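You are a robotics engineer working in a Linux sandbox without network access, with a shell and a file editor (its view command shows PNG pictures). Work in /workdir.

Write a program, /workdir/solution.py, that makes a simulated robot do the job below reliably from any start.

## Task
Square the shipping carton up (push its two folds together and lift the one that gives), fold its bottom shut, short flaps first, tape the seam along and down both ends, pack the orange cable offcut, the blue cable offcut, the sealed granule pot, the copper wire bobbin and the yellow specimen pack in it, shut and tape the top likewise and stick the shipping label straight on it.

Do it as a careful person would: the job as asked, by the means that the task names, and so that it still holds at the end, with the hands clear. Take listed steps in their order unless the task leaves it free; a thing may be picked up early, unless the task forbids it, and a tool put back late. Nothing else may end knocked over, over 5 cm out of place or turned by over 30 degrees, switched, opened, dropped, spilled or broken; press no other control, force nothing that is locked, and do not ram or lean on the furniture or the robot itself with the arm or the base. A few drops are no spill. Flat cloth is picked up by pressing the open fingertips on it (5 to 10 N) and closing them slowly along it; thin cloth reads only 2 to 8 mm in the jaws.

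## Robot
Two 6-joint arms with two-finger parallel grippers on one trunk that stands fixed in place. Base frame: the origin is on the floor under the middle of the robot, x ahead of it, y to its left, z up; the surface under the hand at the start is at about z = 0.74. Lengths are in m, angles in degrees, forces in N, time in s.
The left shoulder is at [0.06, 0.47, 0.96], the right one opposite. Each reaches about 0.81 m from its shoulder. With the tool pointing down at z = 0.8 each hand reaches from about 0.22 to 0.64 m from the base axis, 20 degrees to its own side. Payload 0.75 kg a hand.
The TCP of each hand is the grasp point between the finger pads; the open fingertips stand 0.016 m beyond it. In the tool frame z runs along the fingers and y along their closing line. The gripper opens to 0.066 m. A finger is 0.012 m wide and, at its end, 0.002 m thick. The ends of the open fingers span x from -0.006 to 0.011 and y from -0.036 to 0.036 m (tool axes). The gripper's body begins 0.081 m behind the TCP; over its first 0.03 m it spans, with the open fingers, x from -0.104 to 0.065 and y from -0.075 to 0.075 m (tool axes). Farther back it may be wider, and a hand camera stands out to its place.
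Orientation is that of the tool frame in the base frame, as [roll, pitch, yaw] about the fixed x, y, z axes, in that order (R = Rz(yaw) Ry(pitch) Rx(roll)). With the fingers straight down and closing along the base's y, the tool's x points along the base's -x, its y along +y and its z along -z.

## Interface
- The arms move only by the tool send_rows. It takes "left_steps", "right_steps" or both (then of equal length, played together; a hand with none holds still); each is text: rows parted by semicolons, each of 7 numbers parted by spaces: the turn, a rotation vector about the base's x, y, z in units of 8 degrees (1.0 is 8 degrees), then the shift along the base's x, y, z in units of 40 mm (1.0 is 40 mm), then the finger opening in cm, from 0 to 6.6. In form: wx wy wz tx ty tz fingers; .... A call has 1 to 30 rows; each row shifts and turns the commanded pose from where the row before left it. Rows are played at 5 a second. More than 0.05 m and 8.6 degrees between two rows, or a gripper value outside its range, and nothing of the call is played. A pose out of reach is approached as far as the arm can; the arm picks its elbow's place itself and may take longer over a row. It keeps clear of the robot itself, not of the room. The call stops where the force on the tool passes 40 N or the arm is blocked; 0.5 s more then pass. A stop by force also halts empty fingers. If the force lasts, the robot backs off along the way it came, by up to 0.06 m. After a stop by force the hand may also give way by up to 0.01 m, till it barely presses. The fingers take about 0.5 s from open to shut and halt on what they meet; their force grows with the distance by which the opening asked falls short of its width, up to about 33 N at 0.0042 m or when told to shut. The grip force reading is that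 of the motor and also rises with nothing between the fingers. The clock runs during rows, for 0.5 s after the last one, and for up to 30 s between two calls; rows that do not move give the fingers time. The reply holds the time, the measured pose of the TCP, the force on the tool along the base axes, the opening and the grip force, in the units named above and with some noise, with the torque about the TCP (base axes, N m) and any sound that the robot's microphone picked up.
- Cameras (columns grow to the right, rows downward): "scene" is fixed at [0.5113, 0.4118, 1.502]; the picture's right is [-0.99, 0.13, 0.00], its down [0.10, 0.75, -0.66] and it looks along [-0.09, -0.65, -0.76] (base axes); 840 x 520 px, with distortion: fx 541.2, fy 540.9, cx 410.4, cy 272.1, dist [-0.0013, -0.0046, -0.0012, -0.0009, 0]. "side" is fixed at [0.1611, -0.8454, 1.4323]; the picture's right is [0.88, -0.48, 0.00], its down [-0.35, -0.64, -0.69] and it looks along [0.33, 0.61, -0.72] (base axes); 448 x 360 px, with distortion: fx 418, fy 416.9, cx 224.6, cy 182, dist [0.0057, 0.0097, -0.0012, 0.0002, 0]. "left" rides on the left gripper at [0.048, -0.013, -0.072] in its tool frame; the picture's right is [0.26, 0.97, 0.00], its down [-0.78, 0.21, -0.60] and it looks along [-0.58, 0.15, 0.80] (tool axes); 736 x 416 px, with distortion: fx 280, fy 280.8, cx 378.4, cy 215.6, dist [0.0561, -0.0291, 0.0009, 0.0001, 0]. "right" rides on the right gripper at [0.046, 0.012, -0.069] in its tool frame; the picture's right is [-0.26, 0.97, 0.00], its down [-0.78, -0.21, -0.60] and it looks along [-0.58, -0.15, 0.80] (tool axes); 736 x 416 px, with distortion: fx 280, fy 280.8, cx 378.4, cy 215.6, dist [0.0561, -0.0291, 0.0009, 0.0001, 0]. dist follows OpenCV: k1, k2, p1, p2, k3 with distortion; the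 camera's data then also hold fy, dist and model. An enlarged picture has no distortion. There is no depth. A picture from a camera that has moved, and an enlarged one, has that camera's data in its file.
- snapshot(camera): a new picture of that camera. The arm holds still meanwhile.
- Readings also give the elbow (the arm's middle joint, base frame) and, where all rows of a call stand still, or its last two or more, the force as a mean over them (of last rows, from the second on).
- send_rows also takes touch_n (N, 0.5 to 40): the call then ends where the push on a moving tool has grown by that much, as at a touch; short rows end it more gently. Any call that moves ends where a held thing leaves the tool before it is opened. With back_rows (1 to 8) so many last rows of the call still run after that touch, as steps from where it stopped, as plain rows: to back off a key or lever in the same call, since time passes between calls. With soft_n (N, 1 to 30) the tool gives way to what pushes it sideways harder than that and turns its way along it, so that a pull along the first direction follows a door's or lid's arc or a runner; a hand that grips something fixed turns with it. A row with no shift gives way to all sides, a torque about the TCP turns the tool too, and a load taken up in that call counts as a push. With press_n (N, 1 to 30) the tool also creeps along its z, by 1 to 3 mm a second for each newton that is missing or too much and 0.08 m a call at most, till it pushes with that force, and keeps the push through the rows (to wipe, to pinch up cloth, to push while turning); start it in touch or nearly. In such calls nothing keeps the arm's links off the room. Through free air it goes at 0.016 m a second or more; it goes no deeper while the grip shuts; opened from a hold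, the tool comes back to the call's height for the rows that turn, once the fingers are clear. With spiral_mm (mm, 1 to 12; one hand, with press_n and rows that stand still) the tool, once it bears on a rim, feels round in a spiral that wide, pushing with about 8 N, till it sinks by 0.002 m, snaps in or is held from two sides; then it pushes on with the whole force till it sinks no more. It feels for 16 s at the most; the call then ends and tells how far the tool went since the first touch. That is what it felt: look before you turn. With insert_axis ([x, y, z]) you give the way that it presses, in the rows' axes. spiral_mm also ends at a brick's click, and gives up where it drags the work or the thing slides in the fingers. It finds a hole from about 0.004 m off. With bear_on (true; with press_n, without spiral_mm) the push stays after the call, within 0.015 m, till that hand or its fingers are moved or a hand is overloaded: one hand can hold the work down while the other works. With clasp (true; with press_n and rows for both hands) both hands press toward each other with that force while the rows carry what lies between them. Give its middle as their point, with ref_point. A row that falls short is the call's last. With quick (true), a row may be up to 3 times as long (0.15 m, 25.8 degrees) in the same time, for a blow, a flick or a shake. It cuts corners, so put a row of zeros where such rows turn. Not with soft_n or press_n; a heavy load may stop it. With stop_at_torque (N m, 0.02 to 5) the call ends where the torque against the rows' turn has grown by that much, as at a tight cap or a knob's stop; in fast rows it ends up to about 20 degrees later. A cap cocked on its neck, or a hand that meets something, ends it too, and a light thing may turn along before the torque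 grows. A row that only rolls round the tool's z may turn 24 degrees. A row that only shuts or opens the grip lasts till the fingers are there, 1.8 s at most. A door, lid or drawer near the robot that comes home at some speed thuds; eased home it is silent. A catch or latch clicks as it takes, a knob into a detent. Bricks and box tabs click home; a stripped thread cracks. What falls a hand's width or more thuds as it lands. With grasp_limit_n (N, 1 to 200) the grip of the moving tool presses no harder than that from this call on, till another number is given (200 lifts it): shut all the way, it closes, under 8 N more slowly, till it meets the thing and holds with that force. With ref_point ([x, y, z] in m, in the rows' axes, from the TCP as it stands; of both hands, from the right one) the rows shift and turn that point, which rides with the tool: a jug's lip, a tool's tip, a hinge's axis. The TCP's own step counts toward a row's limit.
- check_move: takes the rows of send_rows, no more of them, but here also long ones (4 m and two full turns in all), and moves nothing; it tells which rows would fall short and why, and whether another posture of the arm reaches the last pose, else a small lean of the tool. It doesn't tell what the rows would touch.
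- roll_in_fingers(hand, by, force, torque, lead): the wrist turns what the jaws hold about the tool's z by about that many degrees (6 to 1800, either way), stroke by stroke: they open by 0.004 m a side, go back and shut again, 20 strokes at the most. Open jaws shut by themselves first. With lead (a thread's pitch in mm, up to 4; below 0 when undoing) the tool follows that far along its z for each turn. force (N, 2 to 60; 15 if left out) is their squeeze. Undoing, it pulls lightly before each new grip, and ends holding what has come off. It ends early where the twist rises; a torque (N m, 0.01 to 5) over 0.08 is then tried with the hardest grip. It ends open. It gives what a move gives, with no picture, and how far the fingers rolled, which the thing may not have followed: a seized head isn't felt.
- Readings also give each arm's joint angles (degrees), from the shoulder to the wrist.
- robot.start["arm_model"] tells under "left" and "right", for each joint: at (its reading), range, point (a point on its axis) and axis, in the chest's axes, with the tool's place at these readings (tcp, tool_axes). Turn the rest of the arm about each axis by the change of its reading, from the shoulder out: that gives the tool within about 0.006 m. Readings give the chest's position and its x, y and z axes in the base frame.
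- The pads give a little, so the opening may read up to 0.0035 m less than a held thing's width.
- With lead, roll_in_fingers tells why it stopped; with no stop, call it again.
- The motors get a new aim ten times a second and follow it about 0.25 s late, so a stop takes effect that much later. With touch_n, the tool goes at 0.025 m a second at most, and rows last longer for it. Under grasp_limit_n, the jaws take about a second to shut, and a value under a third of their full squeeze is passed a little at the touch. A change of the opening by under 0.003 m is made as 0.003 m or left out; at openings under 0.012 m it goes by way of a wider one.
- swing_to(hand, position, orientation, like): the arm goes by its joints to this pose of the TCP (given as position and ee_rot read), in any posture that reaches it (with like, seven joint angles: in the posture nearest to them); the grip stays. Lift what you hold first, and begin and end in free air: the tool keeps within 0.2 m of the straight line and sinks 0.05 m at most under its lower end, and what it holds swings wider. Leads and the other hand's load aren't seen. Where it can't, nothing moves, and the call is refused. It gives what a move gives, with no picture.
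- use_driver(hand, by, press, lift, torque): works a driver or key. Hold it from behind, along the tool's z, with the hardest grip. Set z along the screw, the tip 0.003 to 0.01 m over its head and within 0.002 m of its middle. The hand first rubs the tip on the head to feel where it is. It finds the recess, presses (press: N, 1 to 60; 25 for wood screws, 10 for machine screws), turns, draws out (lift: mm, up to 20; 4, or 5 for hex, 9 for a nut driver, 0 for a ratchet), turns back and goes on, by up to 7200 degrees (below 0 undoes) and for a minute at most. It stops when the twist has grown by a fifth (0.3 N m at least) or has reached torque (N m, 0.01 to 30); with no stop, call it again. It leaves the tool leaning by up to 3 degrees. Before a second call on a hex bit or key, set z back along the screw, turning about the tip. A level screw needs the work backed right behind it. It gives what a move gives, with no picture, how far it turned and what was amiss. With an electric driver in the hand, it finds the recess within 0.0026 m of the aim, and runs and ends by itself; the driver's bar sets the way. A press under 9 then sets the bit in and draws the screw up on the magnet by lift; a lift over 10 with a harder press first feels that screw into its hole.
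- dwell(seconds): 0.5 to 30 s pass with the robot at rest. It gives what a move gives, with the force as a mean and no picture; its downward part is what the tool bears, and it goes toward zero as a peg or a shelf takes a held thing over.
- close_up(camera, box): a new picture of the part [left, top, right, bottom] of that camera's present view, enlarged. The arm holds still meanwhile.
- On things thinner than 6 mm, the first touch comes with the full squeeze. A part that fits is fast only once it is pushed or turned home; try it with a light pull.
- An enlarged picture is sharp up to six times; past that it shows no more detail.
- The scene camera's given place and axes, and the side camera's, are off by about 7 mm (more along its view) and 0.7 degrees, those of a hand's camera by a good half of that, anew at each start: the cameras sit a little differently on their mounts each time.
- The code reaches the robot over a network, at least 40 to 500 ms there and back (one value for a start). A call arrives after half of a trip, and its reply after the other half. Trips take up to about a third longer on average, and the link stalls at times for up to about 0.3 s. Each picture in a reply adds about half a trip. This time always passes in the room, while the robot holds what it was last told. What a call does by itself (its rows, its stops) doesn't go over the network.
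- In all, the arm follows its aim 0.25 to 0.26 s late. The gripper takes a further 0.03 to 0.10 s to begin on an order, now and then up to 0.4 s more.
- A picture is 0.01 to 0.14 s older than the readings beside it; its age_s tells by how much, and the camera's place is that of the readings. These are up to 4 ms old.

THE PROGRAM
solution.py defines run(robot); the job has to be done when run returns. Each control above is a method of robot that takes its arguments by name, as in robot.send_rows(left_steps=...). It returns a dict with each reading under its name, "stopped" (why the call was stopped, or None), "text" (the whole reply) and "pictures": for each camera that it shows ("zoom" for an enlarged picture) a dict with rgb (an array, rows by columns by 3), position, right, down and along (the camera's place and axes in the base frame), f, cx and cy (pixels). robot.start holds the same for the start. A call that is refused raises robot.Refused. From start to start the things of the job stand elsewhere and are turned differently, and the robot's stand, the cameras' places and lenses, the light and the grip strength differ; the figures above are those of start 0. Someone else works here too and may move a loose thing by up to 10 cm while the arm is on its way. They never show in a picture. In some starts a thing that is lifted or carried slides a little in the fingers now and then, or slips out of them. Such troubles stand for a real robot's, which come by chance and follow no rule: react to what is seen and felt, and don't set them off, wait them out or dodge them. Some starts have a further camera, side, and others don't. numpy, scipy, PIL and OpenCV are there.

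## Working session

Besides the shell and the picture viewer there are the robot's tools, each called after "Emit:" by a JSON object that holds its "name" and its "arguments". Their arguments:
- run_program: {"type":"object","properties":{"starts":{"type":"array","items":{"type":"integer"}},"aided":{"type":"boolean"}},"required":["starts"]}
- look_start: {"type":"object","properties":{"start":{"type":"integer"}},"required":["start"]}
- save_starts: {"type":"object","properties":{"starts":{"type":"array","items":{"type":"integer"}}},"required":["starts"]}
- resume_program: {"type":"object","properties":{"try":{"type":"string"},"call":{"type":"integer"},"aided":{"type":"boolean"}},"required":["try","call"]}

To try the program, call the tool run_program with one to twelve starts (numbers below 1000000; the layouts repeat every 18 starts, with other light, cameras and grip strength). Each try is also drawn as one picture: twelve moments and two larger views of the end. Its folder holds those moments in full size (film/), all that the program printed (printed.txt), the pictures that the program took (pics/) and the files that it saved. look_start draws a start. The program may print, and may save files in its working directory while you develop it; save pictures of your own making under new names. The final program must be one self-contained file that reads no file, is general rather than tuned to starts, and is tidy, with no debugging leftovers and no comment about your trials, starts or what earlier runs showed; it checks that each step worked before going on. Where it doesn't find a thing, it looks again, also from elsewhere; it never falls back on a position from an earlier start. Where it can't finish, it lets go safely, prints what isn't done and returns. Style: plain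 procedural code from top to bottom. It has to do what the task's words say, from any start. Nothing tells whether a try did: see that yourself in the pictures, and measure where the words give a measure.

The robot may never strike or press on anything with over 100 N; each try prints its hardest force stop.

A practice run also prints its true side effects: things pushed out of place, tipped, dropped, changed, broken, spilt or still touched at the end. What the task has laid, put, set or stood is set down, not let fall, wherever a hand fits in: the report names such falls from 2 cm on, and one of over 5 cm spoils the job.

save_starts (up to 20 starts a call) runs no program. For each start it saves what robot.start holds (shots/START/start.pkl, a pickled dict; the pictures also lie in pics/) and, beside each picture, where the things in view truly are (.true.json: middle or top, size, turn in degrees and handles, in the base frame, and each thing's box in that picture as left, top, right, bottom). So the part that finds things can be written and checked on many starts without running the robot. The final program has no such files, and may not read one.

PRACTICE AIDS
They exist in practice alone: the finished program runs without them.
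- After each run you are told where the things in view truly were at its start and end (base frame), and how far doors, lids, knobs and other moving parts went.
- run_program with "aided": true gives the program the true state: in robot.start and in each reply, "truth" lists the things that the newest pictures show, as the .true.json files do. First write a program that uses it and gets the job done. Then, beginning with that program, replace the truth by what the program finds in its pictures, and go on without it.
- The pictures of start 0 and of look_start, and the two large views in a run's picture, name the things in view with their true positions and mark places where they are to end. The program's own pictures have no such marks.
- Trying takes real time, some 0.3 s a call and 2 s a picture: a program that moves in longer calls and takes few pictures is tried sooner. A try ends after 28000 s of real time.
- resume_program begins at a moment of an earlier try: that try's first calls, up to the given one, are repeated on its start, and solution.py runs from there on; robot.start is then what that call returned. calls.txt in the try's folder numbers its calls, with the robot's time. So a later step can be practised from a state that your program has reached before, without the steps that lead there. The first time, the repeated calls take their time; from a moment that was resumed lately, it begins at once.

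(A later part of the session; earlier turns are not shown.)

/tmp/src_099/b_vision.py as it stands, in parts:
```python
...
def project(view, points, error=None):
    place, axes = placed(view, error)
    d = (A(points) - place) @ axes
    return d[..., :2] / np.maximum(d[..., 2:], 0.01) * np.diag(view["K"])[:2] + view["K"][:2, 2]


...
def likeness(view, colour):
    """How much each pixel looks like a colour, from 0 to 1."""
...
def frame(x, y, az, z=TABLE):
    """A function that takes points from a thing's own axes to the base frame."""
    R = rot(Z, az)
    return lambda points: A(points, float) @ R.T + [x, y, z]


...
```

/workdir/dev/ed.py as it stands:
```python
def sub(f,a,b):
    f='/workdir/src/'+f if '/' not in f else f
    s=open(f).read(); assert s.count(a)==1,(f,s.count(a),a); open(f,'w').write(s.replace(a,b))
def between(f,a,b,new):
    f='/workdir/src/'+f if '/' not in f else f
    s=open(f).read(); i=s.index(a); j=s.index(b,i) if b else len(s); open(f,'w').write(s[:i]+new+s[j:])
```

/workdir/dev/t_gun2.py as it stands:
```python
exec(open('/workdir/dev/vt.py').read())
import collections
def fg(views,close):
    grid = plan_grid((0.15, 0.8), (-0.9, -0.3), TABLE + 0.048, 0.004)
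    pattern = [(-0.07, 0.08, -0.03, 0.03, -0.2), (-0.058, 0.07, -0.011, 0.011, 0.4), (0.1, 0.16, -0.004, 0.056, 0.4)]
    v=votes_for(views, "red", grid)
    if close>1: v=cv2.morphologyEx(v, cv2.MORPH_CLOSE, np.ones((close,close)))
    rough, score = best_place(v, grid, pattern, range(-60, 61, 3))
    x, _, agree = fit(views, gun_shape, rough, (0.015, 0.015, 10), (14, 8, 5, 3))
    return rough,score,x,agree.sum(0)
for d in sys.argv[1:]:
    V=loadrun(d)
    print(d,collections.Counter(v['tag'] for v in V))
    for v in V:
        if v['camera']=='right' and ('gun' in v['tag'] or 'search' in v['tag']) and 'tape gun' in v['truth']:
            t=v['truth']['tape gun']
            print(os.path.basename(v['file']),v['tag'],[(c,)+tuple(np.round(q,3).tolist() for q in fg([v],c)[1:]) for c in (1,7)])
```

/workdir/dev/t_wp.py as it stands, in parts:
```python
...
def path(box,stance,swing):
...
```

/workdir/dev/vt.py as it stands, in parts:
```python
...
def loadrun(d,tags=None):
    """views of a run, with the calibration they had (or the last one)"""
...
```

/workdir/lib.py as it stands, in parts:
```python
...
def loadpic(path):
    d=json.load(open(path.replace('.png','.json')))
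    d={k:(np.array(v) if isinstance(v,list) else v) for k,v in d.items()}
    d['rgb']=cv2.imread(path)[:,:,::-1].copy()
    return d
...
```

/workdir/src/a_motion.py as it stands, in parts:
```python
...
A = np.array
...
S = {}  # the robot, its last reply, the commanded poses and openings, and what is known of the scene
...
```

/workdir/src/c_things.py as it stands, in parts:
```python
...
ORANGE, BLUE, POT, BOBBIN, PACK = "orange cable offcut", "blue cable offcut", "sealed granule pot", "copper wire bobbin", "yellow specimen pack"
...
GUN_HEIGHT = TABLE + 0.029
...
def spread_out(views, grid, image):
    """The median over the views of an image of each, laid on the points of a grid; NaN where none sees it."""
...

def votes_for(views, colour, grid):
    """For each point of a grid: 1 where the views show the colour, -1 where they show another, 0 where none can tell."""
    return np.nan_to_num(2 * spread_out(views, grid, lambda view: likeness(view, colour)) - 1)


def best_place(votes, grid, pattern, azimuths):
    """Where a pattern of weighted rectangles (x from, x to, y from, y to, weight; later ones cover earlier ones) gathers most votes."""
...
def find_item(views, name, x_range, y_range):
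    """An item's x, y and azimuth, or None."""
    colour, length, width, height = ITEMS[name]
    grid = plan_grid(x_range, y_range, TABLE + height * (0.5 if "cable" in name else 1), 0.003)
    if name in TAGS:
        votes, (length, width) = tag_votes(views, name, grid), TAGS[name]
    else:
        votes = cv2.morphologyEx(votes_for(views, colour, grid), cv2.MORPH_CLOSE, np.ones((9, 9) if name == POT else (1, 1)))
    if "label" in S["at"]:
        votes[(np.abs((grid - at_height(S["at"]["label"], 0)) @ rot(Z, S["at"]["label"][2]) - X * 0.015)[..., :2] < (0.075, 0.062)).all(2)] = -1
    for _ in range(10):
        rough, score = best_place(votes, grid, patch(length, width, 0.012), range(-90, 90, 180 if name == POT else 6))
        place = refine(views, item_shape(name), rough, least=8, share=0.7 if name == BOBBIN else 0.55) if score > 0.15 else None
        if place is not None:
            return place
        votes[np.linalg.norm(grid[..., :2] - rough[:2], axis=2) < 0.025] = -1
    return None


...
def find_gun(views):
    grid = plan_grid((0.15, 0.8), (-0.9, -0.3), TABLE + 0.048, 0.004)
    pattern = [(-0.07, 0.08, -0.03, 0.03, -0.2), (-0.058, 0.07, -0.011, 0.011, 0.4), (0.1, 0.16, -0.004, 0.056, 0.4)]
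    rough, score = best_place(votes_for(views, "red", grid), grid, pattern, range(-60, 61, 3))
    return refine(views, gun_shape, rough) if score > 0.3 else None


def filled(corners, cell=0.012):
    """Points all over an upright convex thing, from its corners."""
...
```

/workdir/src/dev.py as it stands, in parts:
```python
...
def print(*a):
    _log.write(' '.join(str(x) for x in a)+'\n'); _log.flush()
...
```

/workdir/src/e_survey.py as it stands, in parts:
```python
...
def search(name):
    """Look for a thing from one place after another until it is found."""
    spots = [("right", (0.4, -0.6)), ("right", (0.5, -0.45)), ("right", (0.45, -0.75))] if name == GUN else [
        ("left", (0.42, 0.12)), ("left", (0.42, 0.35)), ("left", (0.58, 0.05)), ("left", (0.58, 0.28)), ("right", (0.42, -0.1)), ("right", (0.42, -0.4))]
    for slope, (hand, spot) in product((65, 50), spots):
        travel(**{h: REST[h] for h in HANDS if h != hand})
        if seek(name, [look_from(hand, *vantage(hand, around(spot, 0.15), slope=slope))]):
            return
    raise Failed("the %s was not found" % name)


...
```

```bash
cd /workdir && cat >> dev/t_gun2.py <<'EOF'
EOF
sed -i "s/ and ('gun' in v\['tag'\] or 'search' in v\['tag'\]) and 'tape gun' in v\['truth'\]:/ and v['tag'] in ('search','take_gun'):/; /t=v\['truth'\]/d" dev/t_gun2.py; python3 dev/t_gun2.py 099_start66 2>&1 | cut -c1-260; grep -n "tag" src/dev.py | head
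```

```text
099_start66 Counter({'sees_carton': 34, 'search': 25, 'take': 13, 'survey': 12, 'shows_tape': 7, 'touch': 2, 'see_flat': 2, 'see_gun': 2, 'take_label': 2, 'inside': 1})
057_right.png search [(1, 0.08799999952316284, [0.714, -0.328, -30.0], [0, 11]), (7, 0.22499999403953552, [0.403, -0.49, -9.995], [20, 38])]
060_right.png search [(1, 0.5199999809265137, [0.404, -0.501, -5.987], [32, 65]), (7, 0.8180000185966492, [0.406, -0.515, -0.46], [63, 67])]
204_right.png search [(1, 0.14100000262260437, [0.407, -0.507, -10.304], [9, 12]), (7, 0.1589999943971634, [0.407, -0.507, -10.304], [9, 12])]
207_right.png search [(1, 0.10599999874830246, [0.478, -0.412, 30.0], [0, 15]), (7, 0.5569999814033508, [0.405, -0.505, -7.383], [75, 98])]
211_right.png search [(1, 0.09799999743700027, [0.49, -0.712, -54.0], [0, 10]), (7, 0.09600000083446503, [0.49, -0.712, -54.0], [0, 10])]
214_right.png search [(1, 0.12999999523162842, [0.391, -0.504, -9.538], [4, 16]), (7, 0.13300000131130219, [0.391, -0.504, -9.538], [4, 16])]
217_right.png search [(1, 0.5389999747276306, [0.406, -0.504, -7.864], [97, 101]), (7, 0.8500000238418579, [0.406, -0.504, -7.864], [97, 101])]
603_right.png search [(1, 0.18000000715255737, [0.4, -0.515, -8.295], [25, 25]), (7, 0.18799999356269836, [0.4, -0.515, -8.295], [25, 25])]
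606_right.png search [(1, 0.10199999809265137, [0.486, -0.412, 30.0], [0, 11]), (7, 0.3930000066757202, [0.398, -0.513, -8.38], [55, 95])]
609_right.png search [(1, 0.10300000011920929, [0.49, -0.708, -54.0], [0, 8]), (7, 0.10300000011920929, [0.49, -0.708, -54.0], [0, 8])]
612_right.png search [(1, 0.15199999511241913, [0.383, -0.513, -10.392], [7, 21]), (7, 0.15800000727176666, [0.383, -0.513, -10.392], [7, 21])]
615_right.png search [(1, 0.527999997138977, [0.399, -0.513, -8.598], [94, 98]), (7, 0.8399999737739563, [0.399, -0.513, -8.598], [94, 98])]
30:        print('resumed',best[1][14:-11],'%.4f'%best[0],S.get('stage'))
31:def mark(tag=''):
32:    S['reply']=S['robot'].dwell(seconds=0.5); S['stage']=tag
33:    _hist[_key()]=copy.deepcopy({k:v for k,v in S.items() if k not in('robot','reply')}); pickle.dump(_hist,open('state2.pkl','wb')); print('MARK',tag,'call',_n[0],'t=',S['reply']['time_s'])
35:def show(tag,hs=HANDS,q=False):
37:    print(' ',tag,*[f"{h[0]}({f3(fingertips(h))}) e({f3(pose(h)[0]-S['aim'][h][0])}) F({f3(r[h+'_contact_force'],1)})"+(f" q({f3(np.delete(r[h+'_joint angles'],2),1)})" if q else '') for h in ([hs] if isinstance(hs,str) else hs)])
41:    while fr and len(ch)<3 and fr.f_code.co_name not in('stages','run'):
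52:def carton(tag=''):
63:    print('   T',tag,' '.join(o[k] for k in sorted(o,key=lambda k:k[::-1]) if not o[k].endswith(('=0','=-0','=1','=-1'))))
76:def chk(h,w,tag=''):
```

```bash
cd /workdir && cat > /tmp/v.py <<'EOF'
exec(open('/workdir/dev/vt.py').read())
V=loadrun('099_start66')
ims=[]
for v in V:
    b=os.path.basename(v['file'])
    if b[:3] in ('204','603','214','217'):
        raw=lib.loadpic(v['file'])['rgb']
        l=likeness(v,'red')
        ims.append(np.hstack([raw[:,:,::-1],np.dstack([np.uint8(l*255)]*3)]))
        p=project(v,frame(0.404,-0.508,-8,GUN_HEIGHT)(A([[0,0,0.013],[0.13,0.0265,0.027],[0.13,0.05,0.027],[-0.03,0,0.013]]))).astype(int)
        print(b,S['grey']['right'],[(raw[y,x].tolist(),round(float(v['hue'][y,x])),round(float(v['strength'][y,x]),2)) for x,y in p if 0<=x<736 and 0<=y<416])
cv2.imwrite('/tmp/a.png',cv2.resize(np.vstack(ims),None,fx=0.7,fy=0.7))
EOF
python3 /tmp/v.py
```

```text
204_right.png [241.98 244.03 232.88] [([58, 57, 51], 65, 0.03), ([36, 32, 32], 28, 0.05), ([30, 30, 30], -171, 0.02), ([59, 58, 53], 40, 0.03)]
214_right.png [241.98 244.03 232.88] [([67, 66, 62], 24, 0.03), ([31, 30, 31], 168, 0.03), ([29, 28, 27], -21, 0.07), ([63, 61, 57], 43, 0.03)]
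217_right.png [241.98 244.03 232.88] [([255, 230, 223], -9, 0.11), ([255, 140, 125], 6, 0.59), ([255, 126, 111], 6, 0.67), ([255, 225, 219], -7, 0.12)]
603_right.png [241.98 244.03 232.88] [([63, 61, 56], 10, 0.03), ([34, 31, 30], 1, 0.05), ([32, 32, 30], -8, 0.01), ([58, 56, 53], 36, 0.03)]
```

View /tmp/a.png

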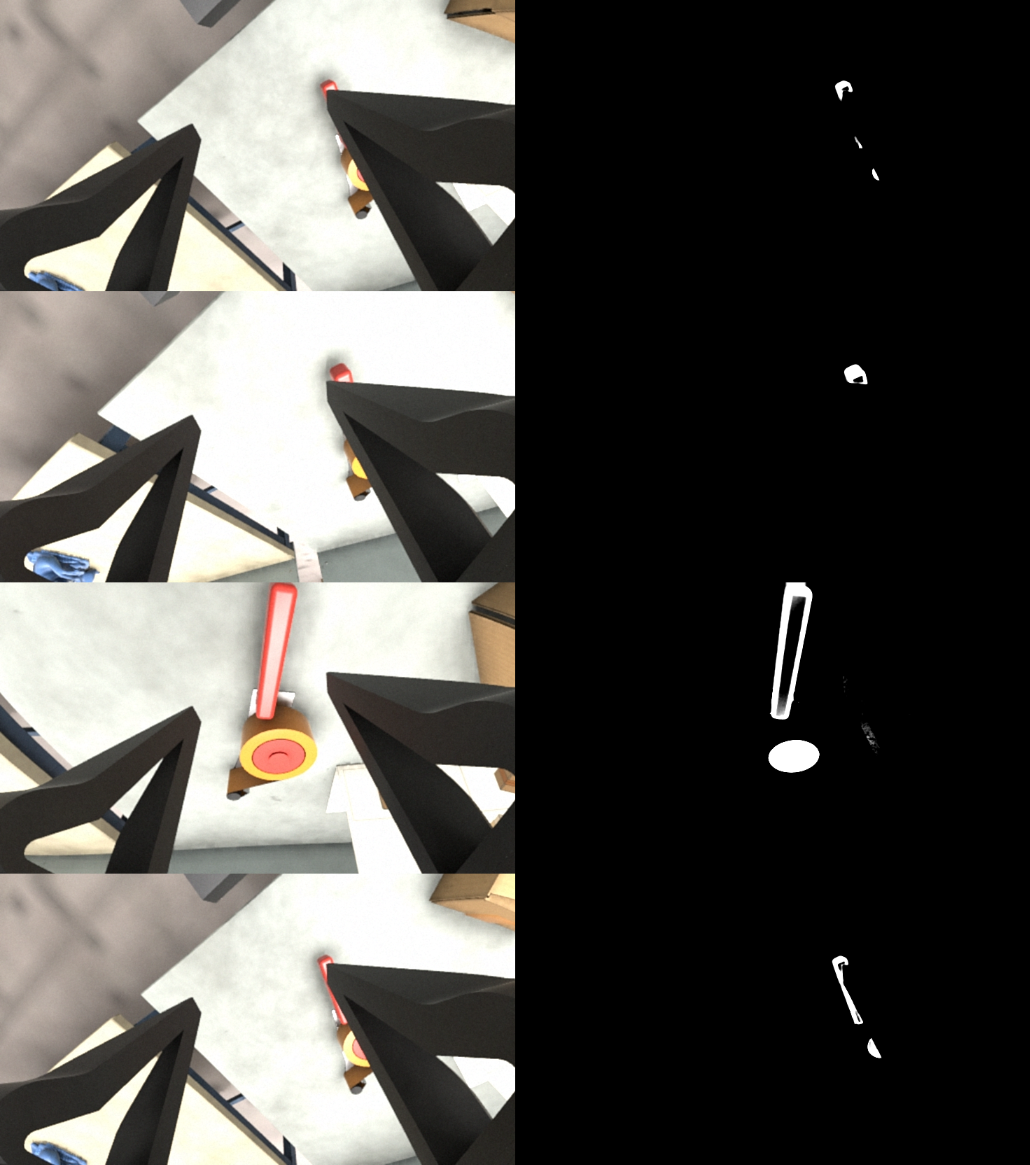

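```bash
cd /workdir && python3 - <<'EOF'
exec(open('dev/ed.py').read())
sub('c_things.py','''def votes_for(views, colour, grid):
    """For each point of a grid: 1 where the views show the colour, -1 where they show another, 0 where none can tell."""
    return np.nan_to_num(2 * spread_out(views, grid, lambda view: likeness(view, colour)) - 1)
''','''def votes_for(views, colour, grid, holes=1):
    """For each point of a grid: 1 where the views show the colour, -1 where they show another, 0 where none can tell.

    Holes of up to so many cells, such as a glare or a tag, are filled."""
    votes = np.nan_to_num(2 * spread_out(views, grid, lambda view: likeness(view, colour)) - 1)
    return cv2.morphologyEx(votes, cv2.MORPH_CLOSE, np.ones((holes, holes)))
''')
sub('c_things.py','''cv2.morphologyEx(votes_for(views, colour, grid), cv2.MORPH_CLOSE, np.ones((9, 9) if name == POT else (1, 1)))''','''votes_for(views, colour, grid, 9 if name == POT else 1)''')
sub('c_things.py','''best_place(votes_for(views, "red", grid), grid, pattern''','''best_place(votes_for(views, "red", grid, 7), grid, pattern''')
sub('e_survey.py','''product((65, 50), spots)''','''product((65, 50, 78), spots)''')
EOF
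cat > dev/t_gun3.py <<'EOF'
exec(open('/workdir/dev/vt.py').read())
for d in sys.argv[1:]:
    V=loadrun(d,['survey','take_gun'])
    R=[v for v in V if v['camera']=='right' and v['tag']=='survey']
    print(d,find_gun(R[::5]),[find_gun([v]) for v in V if v['tag']=='take_gun'], [ (np.round(t.get('middle',t.get('top')),3), t.get('turn')) for t in [R[0]['truth'].get('tape gun',{})] if t])
EOF
python3 dev/t_gun3.py 099_start66 107_start100 107_start103 107_start105 107_start114 2>&1 | cut -c1-300
cat src/[a-z]_*.py > solution.py && python3 -m py_compile solution.py && wc solution.py
```

```text
099_start66 [ 0.41 -0.51 -0.49] [] []
107_start100 [  0.33  -0.51 -17.16] [] []
107_start103 [  0.31  -0.66 -10.93] [] []
107_start105 [ 0.44 -0.72 -4.16] [] []
107_start114 [ 0.37 -0.57 10.14] [] []
 1906 12382 90929 solution.py
```

Emit:
{"name": "run_program", "arguments": {"starts": [118,120,121,126,127,128,129,130,131,132,133,134]}}

```text
start 118: the program ran to its end; ended at 1370 s after 544 calls; force stops 0; side effects: none; picture: runs/108_start118/film.png
truly, at the start (base frame, m): orange cable offcut middle [0.301, 0.115, 0.754], turned -6.0 degrees; shipping carton inside top [0.237, -0.125, 0.828], turned -70.0 degrees; blue cable offcut middle [0.282, 0.196, 0.752], turned -2.0 degrees; sealed granule pot middle [0.409, 0.287, 0.76], turned -14.0 degrees; copper wire bobbin middle [0.368, 0.366, 0.758], turned 136.0 degrees; yellow specimen pack middle [0.59, 0.231, 0.754], turned 167.0 degrees; shipping label middle [0.436, 0.139, 0.815], turned -85.0 degrees; shipping carton left top flap middle [0.351, -0.046, 0.749], turned to 0.0 degrees (shut 90.0, open 0.0); shipping carton front top flap middle [0.367, -0.078, 0.742], turned to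 0.0 degrees (shut 90.0, open 0.0); shipping carton left wall middle [0.267, -0.077, 0.749], turned to 2.0 degrees (shut 90.0, open 0.0); shipping carton back top flap middle [0.426, -0.237, 0.752], turned to 0.0 degrees (shut 90.0, open 0.0); shipping carton back wall middle [0.337, -0.269, 0.752], turned to 178.0 degrees (shut 90.0, open 0.0); shipping carton left bottom flap middle [0.183, -0.108, 0.749], turned to 0.0 degrees (shut 90.0, open 0.0); shipping carton front bottom flap middle [0.191, -0.142, 0.742], turned to 0.0 degrees (shut 90.0, open 0.0); shipping carton right top flap middle [0.434, -0.271, 0.745], turned to -0.0 degrees (shut 90.0, open 0.0); shipping carton right wall middle [0.35, -0.303, 0.745], turned to 2.0 degrees (shut 90.0, open 0.0)
truly, at the end (base frame, m): shipping carton middle [0.42, -0.097, 0.792], turned -51.0 degrees; orange cable offcut middle [0.371, -0.103, 0.761], turned -52.0 degrees; shipping carton inside top [0.352, -0.151, 0.748], turned -51.0 degrees; blue cable offcut middle [0.297, -0.166, 0.759], turned -51.0 degrees; sealed granule pot middle [0.348, -0.154, 0.763], turned -128.0 degrees; copper wire bobbin middle [0.351, -0.155, 0.801], turned 24.0 degrees; yellow specimen pack middle [0.304, -0.098, 0.761], turned -140.0 degrees; shipping label middle [0.369, -0.103, 0.845], turned -142.0 degrees; red tape gun middle [0.434, -0.524, 0.769], turned -25.0 degrees; label feeder middle [0.461, 0.143, 0.777], turned -86.0 degrees; shipping carton right top flap middle [0.402, -0.214, 0.839], turned to 90.6 degrees (shut 90.0, open 0.0); shipping carton back top flap middle [0.32, -0.181, 0.843], turned to 89.9 degrees (shut 90.0, open 0.0); shipping carton right wall middle [0.429, -0.247, 0.792], turned to 88.9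 degrees (shut 90.0, open 0.0); shipping carton back wall middle [0.286, -0.208, 0.792], turned to 91.1 degrees (shut 90.0, open 0.0)
truly, parts that move: shipping carton left top flap turns from 90 (shut) to 0 (open) degrees: 0 at the start, -29.3 to 137 on the way, 90.1 at the end; shipping carton front top flap turns from 90 (shut) to 0 (open) degrees: 0 at the start, -1.5 to 90.4 on the way, 90.3 at the end; shipping carton left wall turns from 90 (shut) to 0 (open) degrees: 2 at the start, 2 to 135 on the way, 88.9 at the end; shipping carton back top flap turns from 90 (shut) to 0 (open) degrees: 0 at the start, -5.5 to 90.3 on the way, 89.9 at the end; shipping carton back wall turns from 90 (shut) to 0 (open) degrees: 178 at the start, 45 to 178 on the way, 91.1 at the end; shipping carton left bottom flap turns from 90 (shut) to 0 (open) degrees: 0 at the start, -27 to 143.3 on the way, 89.7 at the end; shipping carton front bottom flap turns from 90 (shut) to 0 (open) degrees: 0 at the start, 0 to 90.3 on the way, 90 at the end; shipping carton right top flap turns from 90 (shut) to 0 (open) degrees: -0 at the start, -32.8 to 147.6 on the way, 90.6 at the end
The carton is packed, taped and labelled.

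start 120: the program ran to its end; ended at 1310 s after 536 calls; force stops 0; side effects: none; picture: runs/108_start120/film.png
truly, at the start (base frame, m): shipping carton middle [0.41, -0.072, 0.742], turned -80.0 degrees; orange cable offcut middle [0.327, 0.117, 0.754], turned 1.0 degrees; shipping carton inside top [0.366, -0.079, 0.828], turned -80.0 degrees; blue cable offcut middle [0.312, 0.172, 0.752], turned -3.0 degrees; sealed granule pot middle [0.27, 0.345, 0.76], turned 177.0 degrees; copper wire bobbin middle [0.368, 0.313, 0.758], turned 9.0 degrees; yellow specimen pack middle [0.452, 0.335, 0.754], turned 7.0 degrees; shipping label middle [0.462, 0.169, 0.815], turned -96.0 degrees; shipping carton left bottom flap middle [0.316, -0.052, 0.749], turned to 0.0 degrees (shut 90.0, open 0.0); shipping carton front bottom flap middle [0.318, -0.088, 0.742], turned to 0.0 degrees (shut 90.0, open 0.0); shipping carton left wall middle [0.404, -0.037, 0.749], turned to 2.0 degrees (shut 90.0, open 0.0); shipping carton left top flap middle [0.493, -0.022, 0.749], turned to 0.0 degrees (shut 90.0, open 0.0); shipping carton back bottom flap middle [0.346, -0.255, 0.752], turned to 0.0 degrees (shut 90.0, open 0.0); shipping carton front top flap middle [0.503, -0.056, 0.742], turned to 0.0 degrees (shut 90.0, open 0.0); shipping carton back wall middle [0.438, -0.239, 0.752], turned to 178.0 degrees (shut 90.0, open 0.0); shipping carton back top flap middle [0.531, -0.224, 0.752], turned to 0.0 degrees (shut 90.0, open 0.0)
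truly, at the end (base frame, m): shipping carton middle [0.422, -0.09, 0.792], turned -52.0 degrees; orange cable offcut middle [0.378, -0.094, 0.761], turned -52.0 degrees; shipping carton inside top [0.354, -0.143, 0.748], turned -52.0 degrees; blue cable offcut middle [0.295, -0.155, 0.759], turned -52.0 degrees; sealed granule pot middle [0.352, -0.149, 0.763], turned 56.0 degrees; copper wire bobbin middle [0.355, -0.146, 0.801], turned -107.0 degrees; yellow specimen pack middle [0.31, -0.084, 0.761], turned -143.0 degrees; shipping label middle [0.372, -0.1, 0.845], turned -145.0 degrees; red tape gun middle [0.5, -0.488, 0.769], turned 10.0 degrees; label feeder middle [0.488, 0.167, 0.777], turned -96.0 degrees; shipping carton right top flap middle [0.403, -0.207, 0.839], turned to 90.6 degrees (shut 90.0, open 0.0); shipping carton back top flap middle [0.322, -0.173, 0.843], turned to 89.9 degrees (shut 90.0, open 0.0)
truly, parts that move: shipping carton left bottom flap turns from 90 (shut) to 0 (open) degrees: 0 at the start, -27.4 to 144.4 on the way, 89.7 at the end; shipping carton front bottom flap turns from 90 (shut) to 0 (open) degrees: 0 at the start, 0 to 90.3 on the way, 90 at the end; shipping carton left wall turns from 90 (shut) to 0 (open) degrees: 2 at the start, 2 to 135 on the way, 88.7 at the end; shipping carton left top flap turns from 90 (shut) to 0 (open) degrees: 0 at the start, -26.1 to 137 on the way, 90.1 at the end; shipping carton back bottom flap turns from 90 (shut) to 0 (open) degrees: 0 at the start, 0 to 90.3 on the way, 90 at the end; shipping carton front top flap turns from 90 (shut) to 0 (open) degrees: 0 at the start, -2 to 90.3 on the way, 90.3 at the end; shipping carton back wall turns from 90 (shut) to 0 (open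) degrees: 178 at the start, 45 to 178 on the way, 91.3 at the end; shipping carton back top flap turns from 90 (shut) to 0 (open) degrees: 0 at the start, -0.3 to 90.3 on the way, 89.9 at the end
The carton is packed, taped and labelled.

start 121: the program ran to its end; ended at 1188 s after 542 calls; force stops 1, the hardest at 40 N; side effects: none; picture: runs/108_start121/film.png
truly, at the start (base frame, m): shipping carton middle [0.252, -0.233, 0.742], turned -84.0 degrees; orange cable offcut middle [0.283, -0.049, 0.754], turned 163.0 degrees; shipping carton inside top [0.208, -0.237, 0.828], turned -84.0 degrees; blue cable offcut middle [0.274, 0.023, 0.752], turned -3.0 degrees; sealed granule pot middle [0.345, 0.084, 0.76], turned -93.0 degrees; copper wire bobbin middle [0.372, 0.156, 0.758], turned 124.0 degrees; yellow specimen pack middle [0.521, 0.168, 0.754], turned 126.0 degrees; shipping label middle [0.481, 0.005, 0.815], turned -105.0 degrees; leaflet middle [0.601, -0.331, 0.873], turned -88.0 degrees; shipping carton back top flap middle [0.362, -0.393, 0.752], turned to 0.0 degrees (shut 90.0, open 0.0); shipping carton right top flap middle [0.362, -0.428, 0.745], turned to -0.0 degrees (shut 90.0, open 0.0); shipping carton back wall middle [0.269, -0.402, 0.752], turned to 178.0 degrees (shut 90.0, open 0.0); shipping carton right wall middle [0.272, -0.437, 0.745], turned to 2.0 degrees (shut 90.0, open 0.0); shipping carton front top flap middle [0.346, -0.224, 0.742], turned to 0.0 degrees (shut 90.0, open 0.0); shipping carton left top flap middle [0.338, -0.189, 0.749], turned to 0.0 degrees (shut 90.0, open 0.0); shipping carton back bottom flap middle [0.175, -0.411, 0.752], turned to 0.0 degrees (shut 90.0, open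 0.0)
truly, at the end (base frame, m): shipping carton middle [0.477, -0.358, 0.792], turned -57.0 degrees; orange cable offcut middle [0.429, -0.358, 0.761], turned 126.0 degrees; shipping carton inside top [0.405, -0.405, 0.748], turned -57.0 degrees; blue cable offcut middle [0.346, -0.413, 0.759], turned -60.0 degrees; sealed granule pot middle [0.4, -0.406, 0.763], turned 150.0 degrees; copper wire bobbin middle [0.405, -0.404, 0.801], turned 2.0 degrees; yellow specimen pack middle [0.359, -0.344, 0.761], turned 35.0 degrees; shipping label middle [0.481, 0.005, 0.815], turned -105.0 degrees; shipping carton back top flap middle [0.368, -0.429, 0.843], turned to 90.0 degrees (shut 90.0, open 0.0); red tape gun middle [0.256, -0.55, 0.789], turned 110.0 degrees; shipping carton back wall middle [0.332, -0.453, 0.792], turned to 90.2 degrees (shut 90.0, open 0.0); shipping carton right top flap middle [0.448, -0.471, 0.838], turned to 91.2 degrees (shut 90.0, open 0.0); shipping carton left top flap middle [0.362, -0.339, 0.839], turned to 90.0 degrees (shut 90.0, open 0.0); shipping carton front top flap middle [0.441, -0.381, 0.843], turned to 90.3 degrees (shut 90.0, open 0.0); shipping carton right wall middle [0.471, -0.507, 0.792], turned to 89.8 degrees (shut 90.0, open 0.0); shipping carton back bottom flap middle [0.368, -0.429, 0.742], turned to 90.0 degrees (shut 90.0, open 0.0)
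truly, parts that move: shipping carton back top flap turns from 90 (shut) to 0 (open) degrees: 0 at the start, -5.3 to 90.4 on the way, 90 at the end; shipping carton right top flap turns from 90 (shut) to 0 (open) degrees: -0 at the start, -29 to 150.6 on the way, 91.2 at the end; shipping carton back wall turns from 90 (shut) to 0 (open) degrees: 178 at the start, 45 to 178 on the way, 90.2 at the end; shipping carton right wall turns from 90 (shut) to 0 (open) degrees: 2 at the start, 2 to 135 on the way, 89.8 at the end; shipping carton front top flap turns from 90 (shut) to 0 (open) degrees: 0 at the start, -2.2 to 90.4 on the way, 90.3 at the end; shipping carton left top flap turns from 90 (shut) to 0 (open) degrees: 0 at the start, -29.2 to 137 on the way, 90 at the end; shipping carton back bottom flap turns from 90 (shut) to 0 (open) degrees: 0 at the start, 0 to 90.4 on the way, 90 at the end; shipping carton left wall turns from 90 (shut) to 0 (open) degrees: 2 at the start, 2 to 135 on the way, 89.8 at the end
Stopped, since the carton was not found. Not done: tape its top, label it.

start 126: the program ran to its end; ended at 1361 s after 578 calls; force stops 0; side effects: none; picture: runs/108_start126/film.png
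truly, at the start (base frame, m): shipping carton middle [0.481, -0.288, 0.742], turned -113.0 degrees; orange cable offcut middle [0.377, -0.091, 0.754], turned 2.0 degrees; shipping carton inside top [0.44, -0.271, 0.828], turned -113.0 degrees; blue cable offcut middle [0.392, -0.041, 0.752], turned 3.0 degrees; sealed granule pot middle [0.384, 0.129, 0.76], turned 117.0 degrees; copper wire bobbin middle [0.349, 0.033, 0.758], turned -153.0 degrees; yellow specimen pack middle [0.56, 0.094, 0.754], turned -129.0 degrees; shipping label middle [0.56, -0.05, 0.815], turned -90.0 degrees; shipping carton back bottom flap middle [0.329, -0.409, 0.752], turned to 0.0 degrees (shut 90.0, open 0.0); shipping carton front bottom flap middle [0.395, -0.252, 0.742], turned to 0.0 degrees (shut 90.0, open 0.0); shipping carton left bottom flap middle [0.412, -0.221, 0.749], turned to 0.0 degrees (shut 90.0, open 0.0); shipping carton back wall middle [0.415, -0.445, 0.752], turned to 178.0 degrees (shut 90.0, open 0.0); shipping carton left wall middle [0.495, -0.256, 0.749], turned to 2.0 degrees (shut 90.0, open 0.0); shipping carton back top flap middle [0.502, -0.481, 0.752], turned to 0.0 degrees (shut 90.0, open 0.0); shipping carton front top flap middle [0.568, -0.325, 0.742], turned to 0.0 degrees (shut 90.0, open 0.0); shipping carton left top flap middle [0.578, -0.291, 0.749], turned to 0.0 degrees (shut 90.0, open 0.0)
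truly, at the end (base frame, m): shipping carton middle [0.436, -0.111, 0.792], turned -49.0 degrees; orange cable offcut middle [0.398, -0.116, 0.761], turned -49.0 degrees; shipping carton inside top [0.371, -0.168, 0.748], turned -49.0 degrees; blue cable offcut middle [0.317, -0.187, 0.759], turned -50.0 degrees; sealed granule pot middle [0.373, -0.179, 0.763], turned 6.0 degrees; copper wire bobbin middle [0.374, -0.178, 0.801], turned 95.0 degrees; yellow specimen pack middle [0.322, -0.118, 0.761], turned -138.0 degrees; shipping label middle [0.388, -0.123, 0.845], turned -141.0 degrees; red tape gun middle [0.461, -0.728, 0.769], turned 16.0 degrees; shipping carton back top flap middle [0.339, -0.198, 0.843], turned to 90.0 degrees (shut 90.0, open 0.0); shipping carton right top flap middle [0.424, -0.228, 0.838], turned to 92.2 degrees (shut 90.0, open 0.0); shipping carton back wall middle [0.307, -0.227, 0.792], turned to 90.6 degrees (shut 90.0, open 0.0)
truly, parts that move: shipping carton back bottom flap turns from 90 (shut) to 0 (open) degrees: 0 at the start, 0 to 90.5 on the way, 90 at the end; shipping carton front bottom flap turns from 90 (shut) to 0 (open) degrees: 0 at the start, 0 to 90.3 on the way, 90 at the end; shipping carton left bottom flap turns from 90 (shut) to 0 (open) degrees: 0 at the start, -28.6 to 144.7 on the way, 89.7 at the end; shipping carton back wall turns from 90 (shut) to 0 (open) degrees: 178 at the start, 45 to 178 on the way, 90.6 at the end; shipping carton left wall turns from 90 (shut) to 0 (open) degrees: 2 at the start, 2 to 135 on the way, 89.4 at the end; shipping carton back top flap turns from 90 (shut) to 0 (open) degrees: 0 at the start, -0.6 to 90.3 on the way, 90 at the end; shipping carton front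 top flap turns from 90 (shut) to 0 (open) degrees: 0 at the start, -1.2 to 90.3 on the way, 90.3 at the end; shipping carton left top flap turns from 90 (shut) to 0 (open) degrees: 0 at the start, -0.1 to 137 on the way, 90.1 at the end
The carton is packed, taped and labelled.

start 127: the program ran to its end; ended at 1449 s after 565 calls; force stops 0; side effects: none; picture: runs/108_start127/film.png
truly, at the start (base frame, m): shipping carton middle [0.389, -0.181, 0.742], turned -105.0 degrees; orange cable offcut middle [0.298, 0.011, 0.754], turned 7.0 degrees; shipping carton inside top [0.346, -0.169, 0.828], turned -105.0 degrees; blue cable offcut middle [0.325, 0.07, 0.752], turned 0.0 degrees; sealed granule pot middle [0.375, 0.131, 0.76], turned -124.0 degrees; copper wire bobbin middle [0.285, 0.27, 0.758], turned 134.0 degrees; yellow specimen pack middle [0.433, 0.266, 0.754], turned -154.0 degrees; shipping label middle [0.55, 0.076, 0.815], turned -113.0 degrees; shipping carton left bottom flap middle [0.312, -0.123, 0.749], turned to 0.0 degrees (shut 90.0, open 0.0); shipping carton front bottom flap middle [0.298, -0.156, 0.742], turned to 0.0 degrees (shut 90.0, open 0.0); shipping carton left wall middle [0.398, -0.147, 0.749], turned to 2.0 degrees (shut 90.0, open 0.0); shipping carton left top flap middle [0.485, -0.171, 0.749], turned to 0.0 degrees (shut 90.0, open 0.0); shipping carton back bottom flap middle [0.253, -0.32, 0.752], turned to 0.0 degrees (shut 90.0, open 0.0); shipping carton front top flap middle [0.479, -0.206, 0.742], turned to 0.0 degrees (shut 90.0, open 0.0); shipping carton back wall middle [0.344, -0.345, 0.752], turned to 178.0 degrees (shut 90.0, open 0.0); shipping carton right bottom flap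 middle [0.247, -0.355, 0.745], turned to -0.0 degrees (shut 90.0, open 0.0)
truly, at the end (base frame, m): shipping carton middle [0.41, -0.108, 0.792], turned -50.0 degrees; orange cable offcut middle [0.37, -0.113, 0.761], turned -50.0 degrees; shipping carton inside top [0.344, -0.165, 0.748], turned -50.0 degrees; blue cable offcut middle [0.287, -0.18, 0.759], turned -51.0 degrees; sealed granule pot middle [0.343, -0.17, 0.763], turned 125.0 degrees; copper wire bobbin middle [0.347, -0.166, 0.801], turned 25.0 degrees; yellow specimen pack middle [0.3, -0.112, 0.761], turned 41.0 degrees; shipping label middle [0.359, -0.117, 0.845], turned -143.0 degrees; red tape gun middle [0.452, -0.602, 0.769], turned 29.0 degrees; shipping carton right top flap middle [0.396, -0.226, 0.839], turned to 90.7 degrees (shut 90.0, open 0.0); shipping carton back top flap middle [0.312, -0.195, 0.843], turned to 90.1 degrees (shut 90.0, open 0.0); shipping carton back wall middle [0.279, -0.223, 0.792], turned to 90.7 degrees (shut 90.0, open 0.0); shipping carton right wall middle [0.424, -0.258, 0.792], turned to 89.3 degrees (shut 90.0, open 0.0)
truly, parts that move: shipping carton left bottom flap turns from 90 (shut) to 0 (open) degrees: 0 at the start, -29.3 to 144.8 on the way, 89.7 at the end; shipping carton front bottom flap turns from 90 (shut) to 0 (open) degrees: 0 at the start, 0 to 90.3 on the way, 90 at the end; shipping carton left wall turns from 90 (shut) to 0 (open) degrees: 2 at the start, 2 to 135 on the way, 89.3 at the end; shipping carton left top flap turns from 90 (shut) to 0 (open) degrees: 0 at the start, -26.5 to 137 on the way, 90.1 at the end; shipping carton back bottom flap turns from 90 (shut) to 0 (open) degrees: 0 at the start, 0 to 90.3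 on the way, 90 at the end; shipping carton front top flap turns from 90 (shut) to 0 (open) degrees: 0 at the start, -5.3 to 90.3 on the way, 90.3 at the end; shipping carton back wall turns from 90 (shut) to 0 (open) degrees: 178 at the start, 45 to 178 on the way, 90.7 at the end; shipping carton right bottom flap turns from 90 (shut) to 0 (open) degrees: -0 at the start, -34.4 to 147 on the way, 89.7 at the end
The carton is packed, taped and labelled.

start 128: the program ran to its end; ended at 1300 s after 574 calls; force stops 0; side effects: none; picture: runs/108_start128/film.png
truly, at the start (base frame, m): shipping carton middle [0.476, -0.221, 0.742], turned -99.0 degrees; orange cable offcut middle [0.349, -0.041, 0.754], turned 7.0 degrees; shipping carton inside top [0.432, -0.214, 0.828], turned -99.0 degrees; blue cable offcut middle [0.353, 0.02, 0.752], turned 5.0 degrees; sealed granule pot middle [0.468, 0.098, 0.76], turned 3.0 degrees; copper wire bobbin middle [0.467, 0.171, 0.758], turned 147.0 degrees; yellow specimen pack middle [0.343, 0.176, 0.754], turned 54.0 degrees; shipping label middle [0.567, 0.013, 0.815], turned -97.0 degrees; shipping carton left bottom flap middle [0.392, -0.172, 0.749], turned to 0.0 degrees (shut 90.0, open 0.0); shipping carton front bottom flap middle [0.383, -0.206, 0.742], turned to 0.0 degrees (shut 90.0, open 0.0); shipping carton left wall middle [0.481, -0.186, 0.749], turned to 2.0 degrees (shut 90.0, open 0.0); shipping carton back bottom flap middle [0.357, -0.374, 0.752], turned to 0.0 degrees (shut 90.0, open 0.0); shipping carton back wall middle [0.449, -0.389, 0.752], turned to 178.0 degrees (shut 90.0, open 0.0); shipping carton right bottom flap middle [0.355, -0.409, 0.745], turned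 to -0.0 degrees (shut 90.0, open 0.0); shipping carton left top flap middle [0.57, -0.2, 0.749], turned to 0.0 degrees (shut 90.0, open 0.0); shipping carton front top flap middle [0.568, -0.235, 0.742], turned to 0.0 degrees (shut 90.0, open 0.0)
truly, at the end (base frame, m): shipping carton middle [0.432, -0.092, 0.792], turned -49.0 degrees; orange cable offcut middle [0.38, -0.101, 0.761], turned -49.0 degrees; shipping carton inside top [0.366, -0.149, 0.748], turned -49.0 degrees; blue cable offcut middle [0.307, -0.165, 0.759], turned -52.0 degrees; sealed granule pot middle [0.364, -0.155, 0.763], turned -99.0 degrees; copper wire bobbin middle [0.364, -0.155, 0.801], turned 38.0 degrees; yellow specimen pack middle [0.316, -0.099, 0.761], turned 42.0 degrees; shipping label middle [0.378, -0.101, 0.845], turned -142.0 degrees; red tape gun middle [0.537, -0.592, 0.769], turned 3.0 degrees; shipping carton right top flap middle [0.417, -0.209, 0.838], turned to 91.3 degrees (shut 90.0, open 0.0); shipping carton back top flap middle [0.333, -0.178, 0.843], turned to 90.0 degrees (shut 90.0, open 0.0)
truly, parts that move: shipping carton left bottom flap turns from 90 (shut) to 0 (open) degrees: 0 at the start, -29.5 to 143.6 on the way, 89.7 at the end; shipping carton front bottom flap turns from 90 (shut) to 0 (open) degrees: 0 at the start, 0 to 90.3 on the way, 90 at the end; shipping carton left wall turns from 90 (shut) to 0 (open) degrees: 2 at the start, 2 to 135 on the way, 89.7 at the end; shipping carton back bottom flap turns from 90 (shut) to 0 (open) degrees: 0 at the start, 0 to 90.4 on the way, 90 at the end; shipping carton back wall turns from 90 (shut) to 0 (open) degrees: 178 at the start, 45 to 178 on the way, 90.3 at the end; shipping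 carton right bottom flap turns from 90 (shut) to 0 (open) degrees: -0 at the start, -33.7 to 147.8 on the way, 89.7 at the end; shipping carton left top flap turns from 90 (shut) to 0 (open) degrees: 0 at the start, -29.2 to 137.1 on the way, 90.7 at the end; shipping carton front top flap turns from 90 (shut) to 0 (open) degrees: 0 at the start, -2.7 to 90.4 on the way, 90.4 at the end
The carton is packed, taped and labelled.

start 129: the program ran to its end; ended at 1486 s after 653 calls; force stops 0; side effects: none; picture: runs/108_start129/film.png
truly, at the start (base frame, m): shipping carton middle [0.362, -0.08, 0.742], turned -89.0 degrees; orange cable offcut middle [0.452, 0.087, 0.754], turned 176.0 degrees; shipping carton inside top [0.317, -0.08, 0.828], turned -89.0 degrees; blue cable offcut middle [0.359, 0.176, 0.752], turned 23.0 degrees; sealed granule pot middle [0.311, 0.283, 0.76], turned 16.0 degrees; copper wire bobbin middle [0.636, 0.252, 0.758], turned 179.0 degrees; yellow specimen pack middle [0.434, 0.341, 0.754], turned 131.0 degrees; shipping label middle [0.594, 0.145, 0.815], turned -104.0 degrees; shipping carton left wall middle [0.362, -0.045, 0.749], turned to 2.0 degrees (shut 90.0, open 0.0); shipping carton left bottom flap middle [0.272, -0.046, 0.749], turned to 0.0 degrees (shut 90.0, open 0.0); shipping carton left top flap middle [0.452, -0.044, 0.749], turned to 0.0 degrees (shut 90.0, open 0.0); shipping carton front bottom flap middle [0.268, -0.081, 0.742], turned to 0.0 degrees (shut 90.0, open 0.0); shipping carton front top flap middle [0.456, -0.079, 0.742], turned to 0.0 degrees (shut 90.0, open 0.0); label feeder middle [0.619, 0.139, 0.777], turned -104.0 degrees; shipping carton back wall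 middle [0.364, -0.25, 0.752], turned to 178.0 degrees (shut 90.0, open 0.0); shipping carton back bottom flap middle [0.27, -0.251, 0.752], turned to 0.0 degrees (shut 90.0, open 0.0)
truly, at the end (base frame, m): shipping carton middle [0.44, -0.099, 0.792], turned -49.0 degrees; orange cable offcut middle [0.395, -0.105, 0.76], turned -45.0 degrees; shipping carton inside top [0.374, -0.155, 0.748], turned -49.0 degrees; blue cable offcut middle [0.318, -0.17, 0.759], turned -50.0 degrees; copper wire bobbin middle [0.371, -0.161, 0.801], turned 76.0 degrees; yellow specimen pack middle [0.326, -0.097, 0.761], turned -139.0 degrees; shipping label middle [0.39, -0.111, 0.845], turned -143.0 degrees; shipping carton right top flap middle [0.425, -0.216, 0.839], turned to 90.6 degrees (shut 90.0, open 0.0); shipping carton back top flap middle [0.342, -0.185, 0.843], turned to 90.0 degrees (shut 90.0, open 0.0); shipping carton back wall middle [0.309, -0.213, 0.792], turned to 90.5 degrees (shut 90.0, open 0.0)
truly, parts that move: shipping carton left wall turns from 90 (shut) to 0 (open) degrees: 2 at the start, 2 to 135 on the way, 89.5 at the end; shipping carton left bottom flap turns from 90 (shut) to 0 (open) degrees: 0 at the start, -25.5 to 143.9 on the way, 89.7 at the end; shipping carton left top flap turns from 90 (shut) to 0 (open) degrees: 0 at the start, -26.4 to 137.3 on the way, 90.1 at the end; shipping carton front bottom flap turns from 90 (shut) to 0 (open) degrees: 0 at the start, 0 to 90.3 on the way, 90 at the end; shipping carton front top flap turns from 90 (shut) to 0 (open) degrees: 0 at the start, -1.7 to 90.3 on the way, 90.3 at the end; shipping carton back wall turns from 90 (shut) to 0 (open) degrees: 178 at the start, 45 to 178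 on the way, 90.5 at the end; shipping carton back bottom flap turns from 90 (shut) to 0 (open) degrees: 0 at the start, 0 to 90.3 on the way, 90 at the end; shipping carton right bottom flap turns from 90 (shut) to 0 (open) degrees: -0 at the start, -34.3 to 147.5 on the way, 89.7 at the end
The carton is packed, taped and labelled.

start 130: the program ran to its end; ended at 1321 s after 565 calls; force stops 0; side effects: none; picture: runs/108_start130/film.png
truly, at the start (base frame, m): shipping carton middle [0.389, -0.189, 0.742], turned -69.0 degrees; orange cable offcut middle [0.416, 0.021, 0.754], turned 178.0 degrees; shipping carton inside top [0.347, -0.205, 0.828], turned -69.0 degrees; blue cable offcut middle [0.347, 0.099, 0.752], turned -3.0 degrees; sealed granule pot middle [0.447, 0.284, 0.76], turned -5.0 degrees; copper wire bobbin middle [0.384, 0.203, 0.758], turned -173.0 degrees; yellow specimen pack middle [0.263, 0.245, 0.754], turned 167.0 degrees; shipping label middle [0.552, 0.039, 0.815], turned -86.0 degrees; shipping carton left wall middle [0.376, -0.156, 0.749], turned to 2.0 degrees (shut 90.0, open 0.0); shipping carton left bottom flap middle [0.292, -0.188, 0.749], turned to 0.0 degrees (shut 90.0, open 0.0); shipping carton front bottom flap middle [0.301, -0.223, 0.742], turned to 0.0 degrees (shut 90.0, open 0.0); shipping carton left top flap middle [0.46, -0.124, 0.749], turned to 0.0 degrees (shut 90.0, open 0.0); shipping carton front top flap middle [0.477, -0.155, 0.742], turned to 0.0 degrees (shut 90.0, open 0.0); shipping carton back wall middle [0.45, -0.347, 0.752], turned to 178.0 degrees (shut 90.0, open 0.0); shipping carton back bottom flap middle [0.362, -0.381, 0.752], turned to 0.0 degrees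 (shut 90.0, open 0.0); shipping carton back top flap middle [0.538, -0.314, 0.752], turned to 0.0 degrees (shut 90.0, open 0.0)
truly, at the end (base frame, m): shipping carton middle [0.414, -0.1, 0.792], turned -47.0 degrees; orange cable offcut middle [0.367, -0.106, 0.761], turned 135.0 degrees; shipping carton inside top [0.35, -0.159, 0.748], turned -47.0 degrees; blue cable offcut middle [0.292, -0.176, 0.759], turned -49.0 degrees; sealed granule pot middle [0.345, -0.167, 0.763], turned -85.0 degrees; copper wire bobbin middle [0.35, -0.166, 0.801], turned 135.0 degrees; yellow specimen pack middle [0.297, -0.109, 0.761], turned 43.0 degrees; shipping label middle [0.364, -0.115, 0.845], turned -139.0 degrees; red tape gun middle [0.488, -0.58, 0.769], turned -6.0 degrees; shipping carton right top flap middle [0.404, -0.217, 0.839], turned to 90.2 degrees (shut 90.0, open 0.0); shipping carton back top flap middle [0.319, -0.19, 0.843], turned to 89.9 degrees (shut 90.0, open 0.0); shipping carton back wall middle [0.288, -0.219, 0.792], turned to 90.6 degrees (shut 90.0, open 0.0)
truly, parts that move: shipping carton left wall turns from 90 (shut) to 0 (open) degrees: 2 at the start, 2 to 135 on the way, 89.4 at the end; shipping carton left bottom flap turns from 90 (shut) to 0 (open) degrees: 0 at the start, -27.9 to 145.1 on the way, 89.7 at the end; shipping carton front bottom flap turns from 90 (shut) to 0 (open) degrees: 0 at the start, 0 to 90.3 on the way, 90 at the end; shipping carton left top flap turns from 90 (shut) to 0 (open) degrees: 0 at the start, -30.2 to 137 on the way, 90 at the end; shipping carton front top flap turns from 90 (shut) to 0 (open) degrees: 0 at the start, -2.3 to 90.3 on the way, 90.3 at the end; shipping carton back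 wall turns from 90 (shut) to 0 (open) degrees: 178 at the start, 45 to 178 on the way, 90.6 at the end; shipping carton back bottom flap turns from 90 (shut) to 0 (open) degrees: 0 at the start, 0 to 90.4 on the way, 90 at the end; shipping carton back top flap turns from 90 (shut) to 0 (open) degrees: 0 at the start, -1.5 to 90.3 on the way, 89.9 at the end
The carton is packed, taped and labelled.

start 131: the program ran to its end; ended at 239 s after 103 calls; force stops 0; side effects: none; picture: runs/108_start131/film.png
truly, at the start (base frame, m): shipping carton middle [0.432, -0.089, 0.742], turned -94.0 degrees; orange cable offcut middle [0.364, 0.096, 0.754], turned -3.0 degrees; shipping carton inside top [0.388, -0.086, 0.828], turned -94.0 degrees; blue cable offcut middle [0.255, 0.135, 0.752], turned -87.0 degrees; sealed granule pot middle [0.334, 0.379, 0.76], turned -25.0 degrees; copper wire bobbin middle [0.379, 0.257, 0.758], turned -136.0 degrees; yellow specimen pack middle [0.446, 0.182, 0.754], turned 84.0 degrees; shipping label middle [0.559, 0.157, 0.815], turned -98.0 degrees; shipping carton front bottom flap middle [0.339, -0.082, 0.742], turned to 0.0 degrees (shut 90.0, open 0.0); shipping carton left bottom flap middle [0.345, -0.048, 0.749], turned to 0.0 degrees (shut 90.0, open 0.0); shipping carton left wall middle [0.435, -0.054, 0.749], turned to 2.0 degrees (shut 90.0, open 0.0); shipping carton back bottom flap middle [0.326, -0.252, 0.752], turned to 0.0 degrees (shut 90.0, open 0.0); shipping carton back wall middle [0.42, -0.259, 0.752], turned to 178.0 degrees (shut 90.0, open 0.0); shipping carton left top flap middle [0.525, -0.061, 0.749], turned to 0.0 degrees (shut 90.0, open 0.0); shipping carton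 front top flap middle [0.526, -0.097, 0.742], turned to 0.0 degrees (shut 90.0, open 0.0); shipping carton back top flap middle [0.513, -0.266, 0.752], turned to 0.0 degrees (shut 90.0, open 0.0)
truly, at the end (base frame, m): shipping carton middle [0.37, -0.111, 0.742], turned -95.0 degrees; orange cable offcut middle [0.292, 0.27, 0.754], turned -63.0 degrees; shipping carton inside top [0.325, -0.107, 0.828], turned -95.0 degrees; blue cable offcut middle [0.426, 0.351, 0.752], turned -57.0 degrees; sealed granule pot middle [0.334, 0.379, 0.76], turned -25.0 degrees; copper wire bobbin middle [0.379, 0.257, 0.758], turned -136.0 degrees; yellow specimen pack middle [0.446, 0.182, 0.754], turned 84.0 degrees; shipping label middle [0.559, 0.157, 0.815], turned -98.0 degrees; shipping carton right bottom flap middle [0.263, -0.3, 0.78], turned to 0.0 degrees (shut 90.0, open 0.0); shipping carton back bottom flap middle [0.263, -0.255, 0.822], turned to 0.0 degrees (shut 90.0, open 0.0); shipping carton right wall middle [0.353, -0.307, 0.78], turned to 26.6 degrees (shut 90.0, open 0.0); shipping carton back wall middle [0.357, -0.263, 0.822], turned to 153.4 degrees (shut 90.0, open 0.0); red tape gun middle [0.497, -0.491, 0.769], turned -4.0 degrees; shipping carton back top flap middle [0.45, -0.27, 0.822], turned to 0.0 degrees (shut 90.0, open 0.0)
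truly, parts that move: shipping carton front bottom flap turns from 90 (shut) to 0 (open) degrees: 0 at the start, 0 to 0.2 on the way, 0.2 at the end; shipping carton left bottom flap turns from 90 (shut) to 0 (open) degrees: 0 at the start, 0 to 0.2 on the way, 0.2 at the end; shipping carton left wall turns from 90 (shut) to 0 (open) degrees: 2 at the start, 2 to 89.7 on the way, 26.6 at the end; shipping carton back bottom flap turns from 90 (shut) to 0 (open) degrees: 0 at the start, 0 to 0 on the way, 0 at the end; shipping carton back wall turns from 90 (shut) to 0 (open) degrees: 178 at the start, 90.3 to 178 on the way, 153.4 at the end; shipping carton left top flap turns from 90 (shut) to 0 (open) degrees: 0 at the start, 0 to 0.2 on the way, 0.2 at the end; shipping carton front top flap turns from 90 (shut) to 0 (open) degrees: 0 at the start, 0 to 0.6 on the way, 0.6 at the end; shipping carton back top flap turns from 90 (shut) to 0 (open) degrees: 0 at the start, 0 to 0 on the way, 0 at the end
Stopped, since the flat carton was not found. Not done: square the carton up, turn it bottom up, fold its bottom shut, tape its bottom, stand it upright, pack the five things, fold its top shut, tape its top, label it.

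start 132: the program ran to its end; ended at 1457 s after 574 calls; force stops 0; side effects: none; picture: runs/108_start132/film.png
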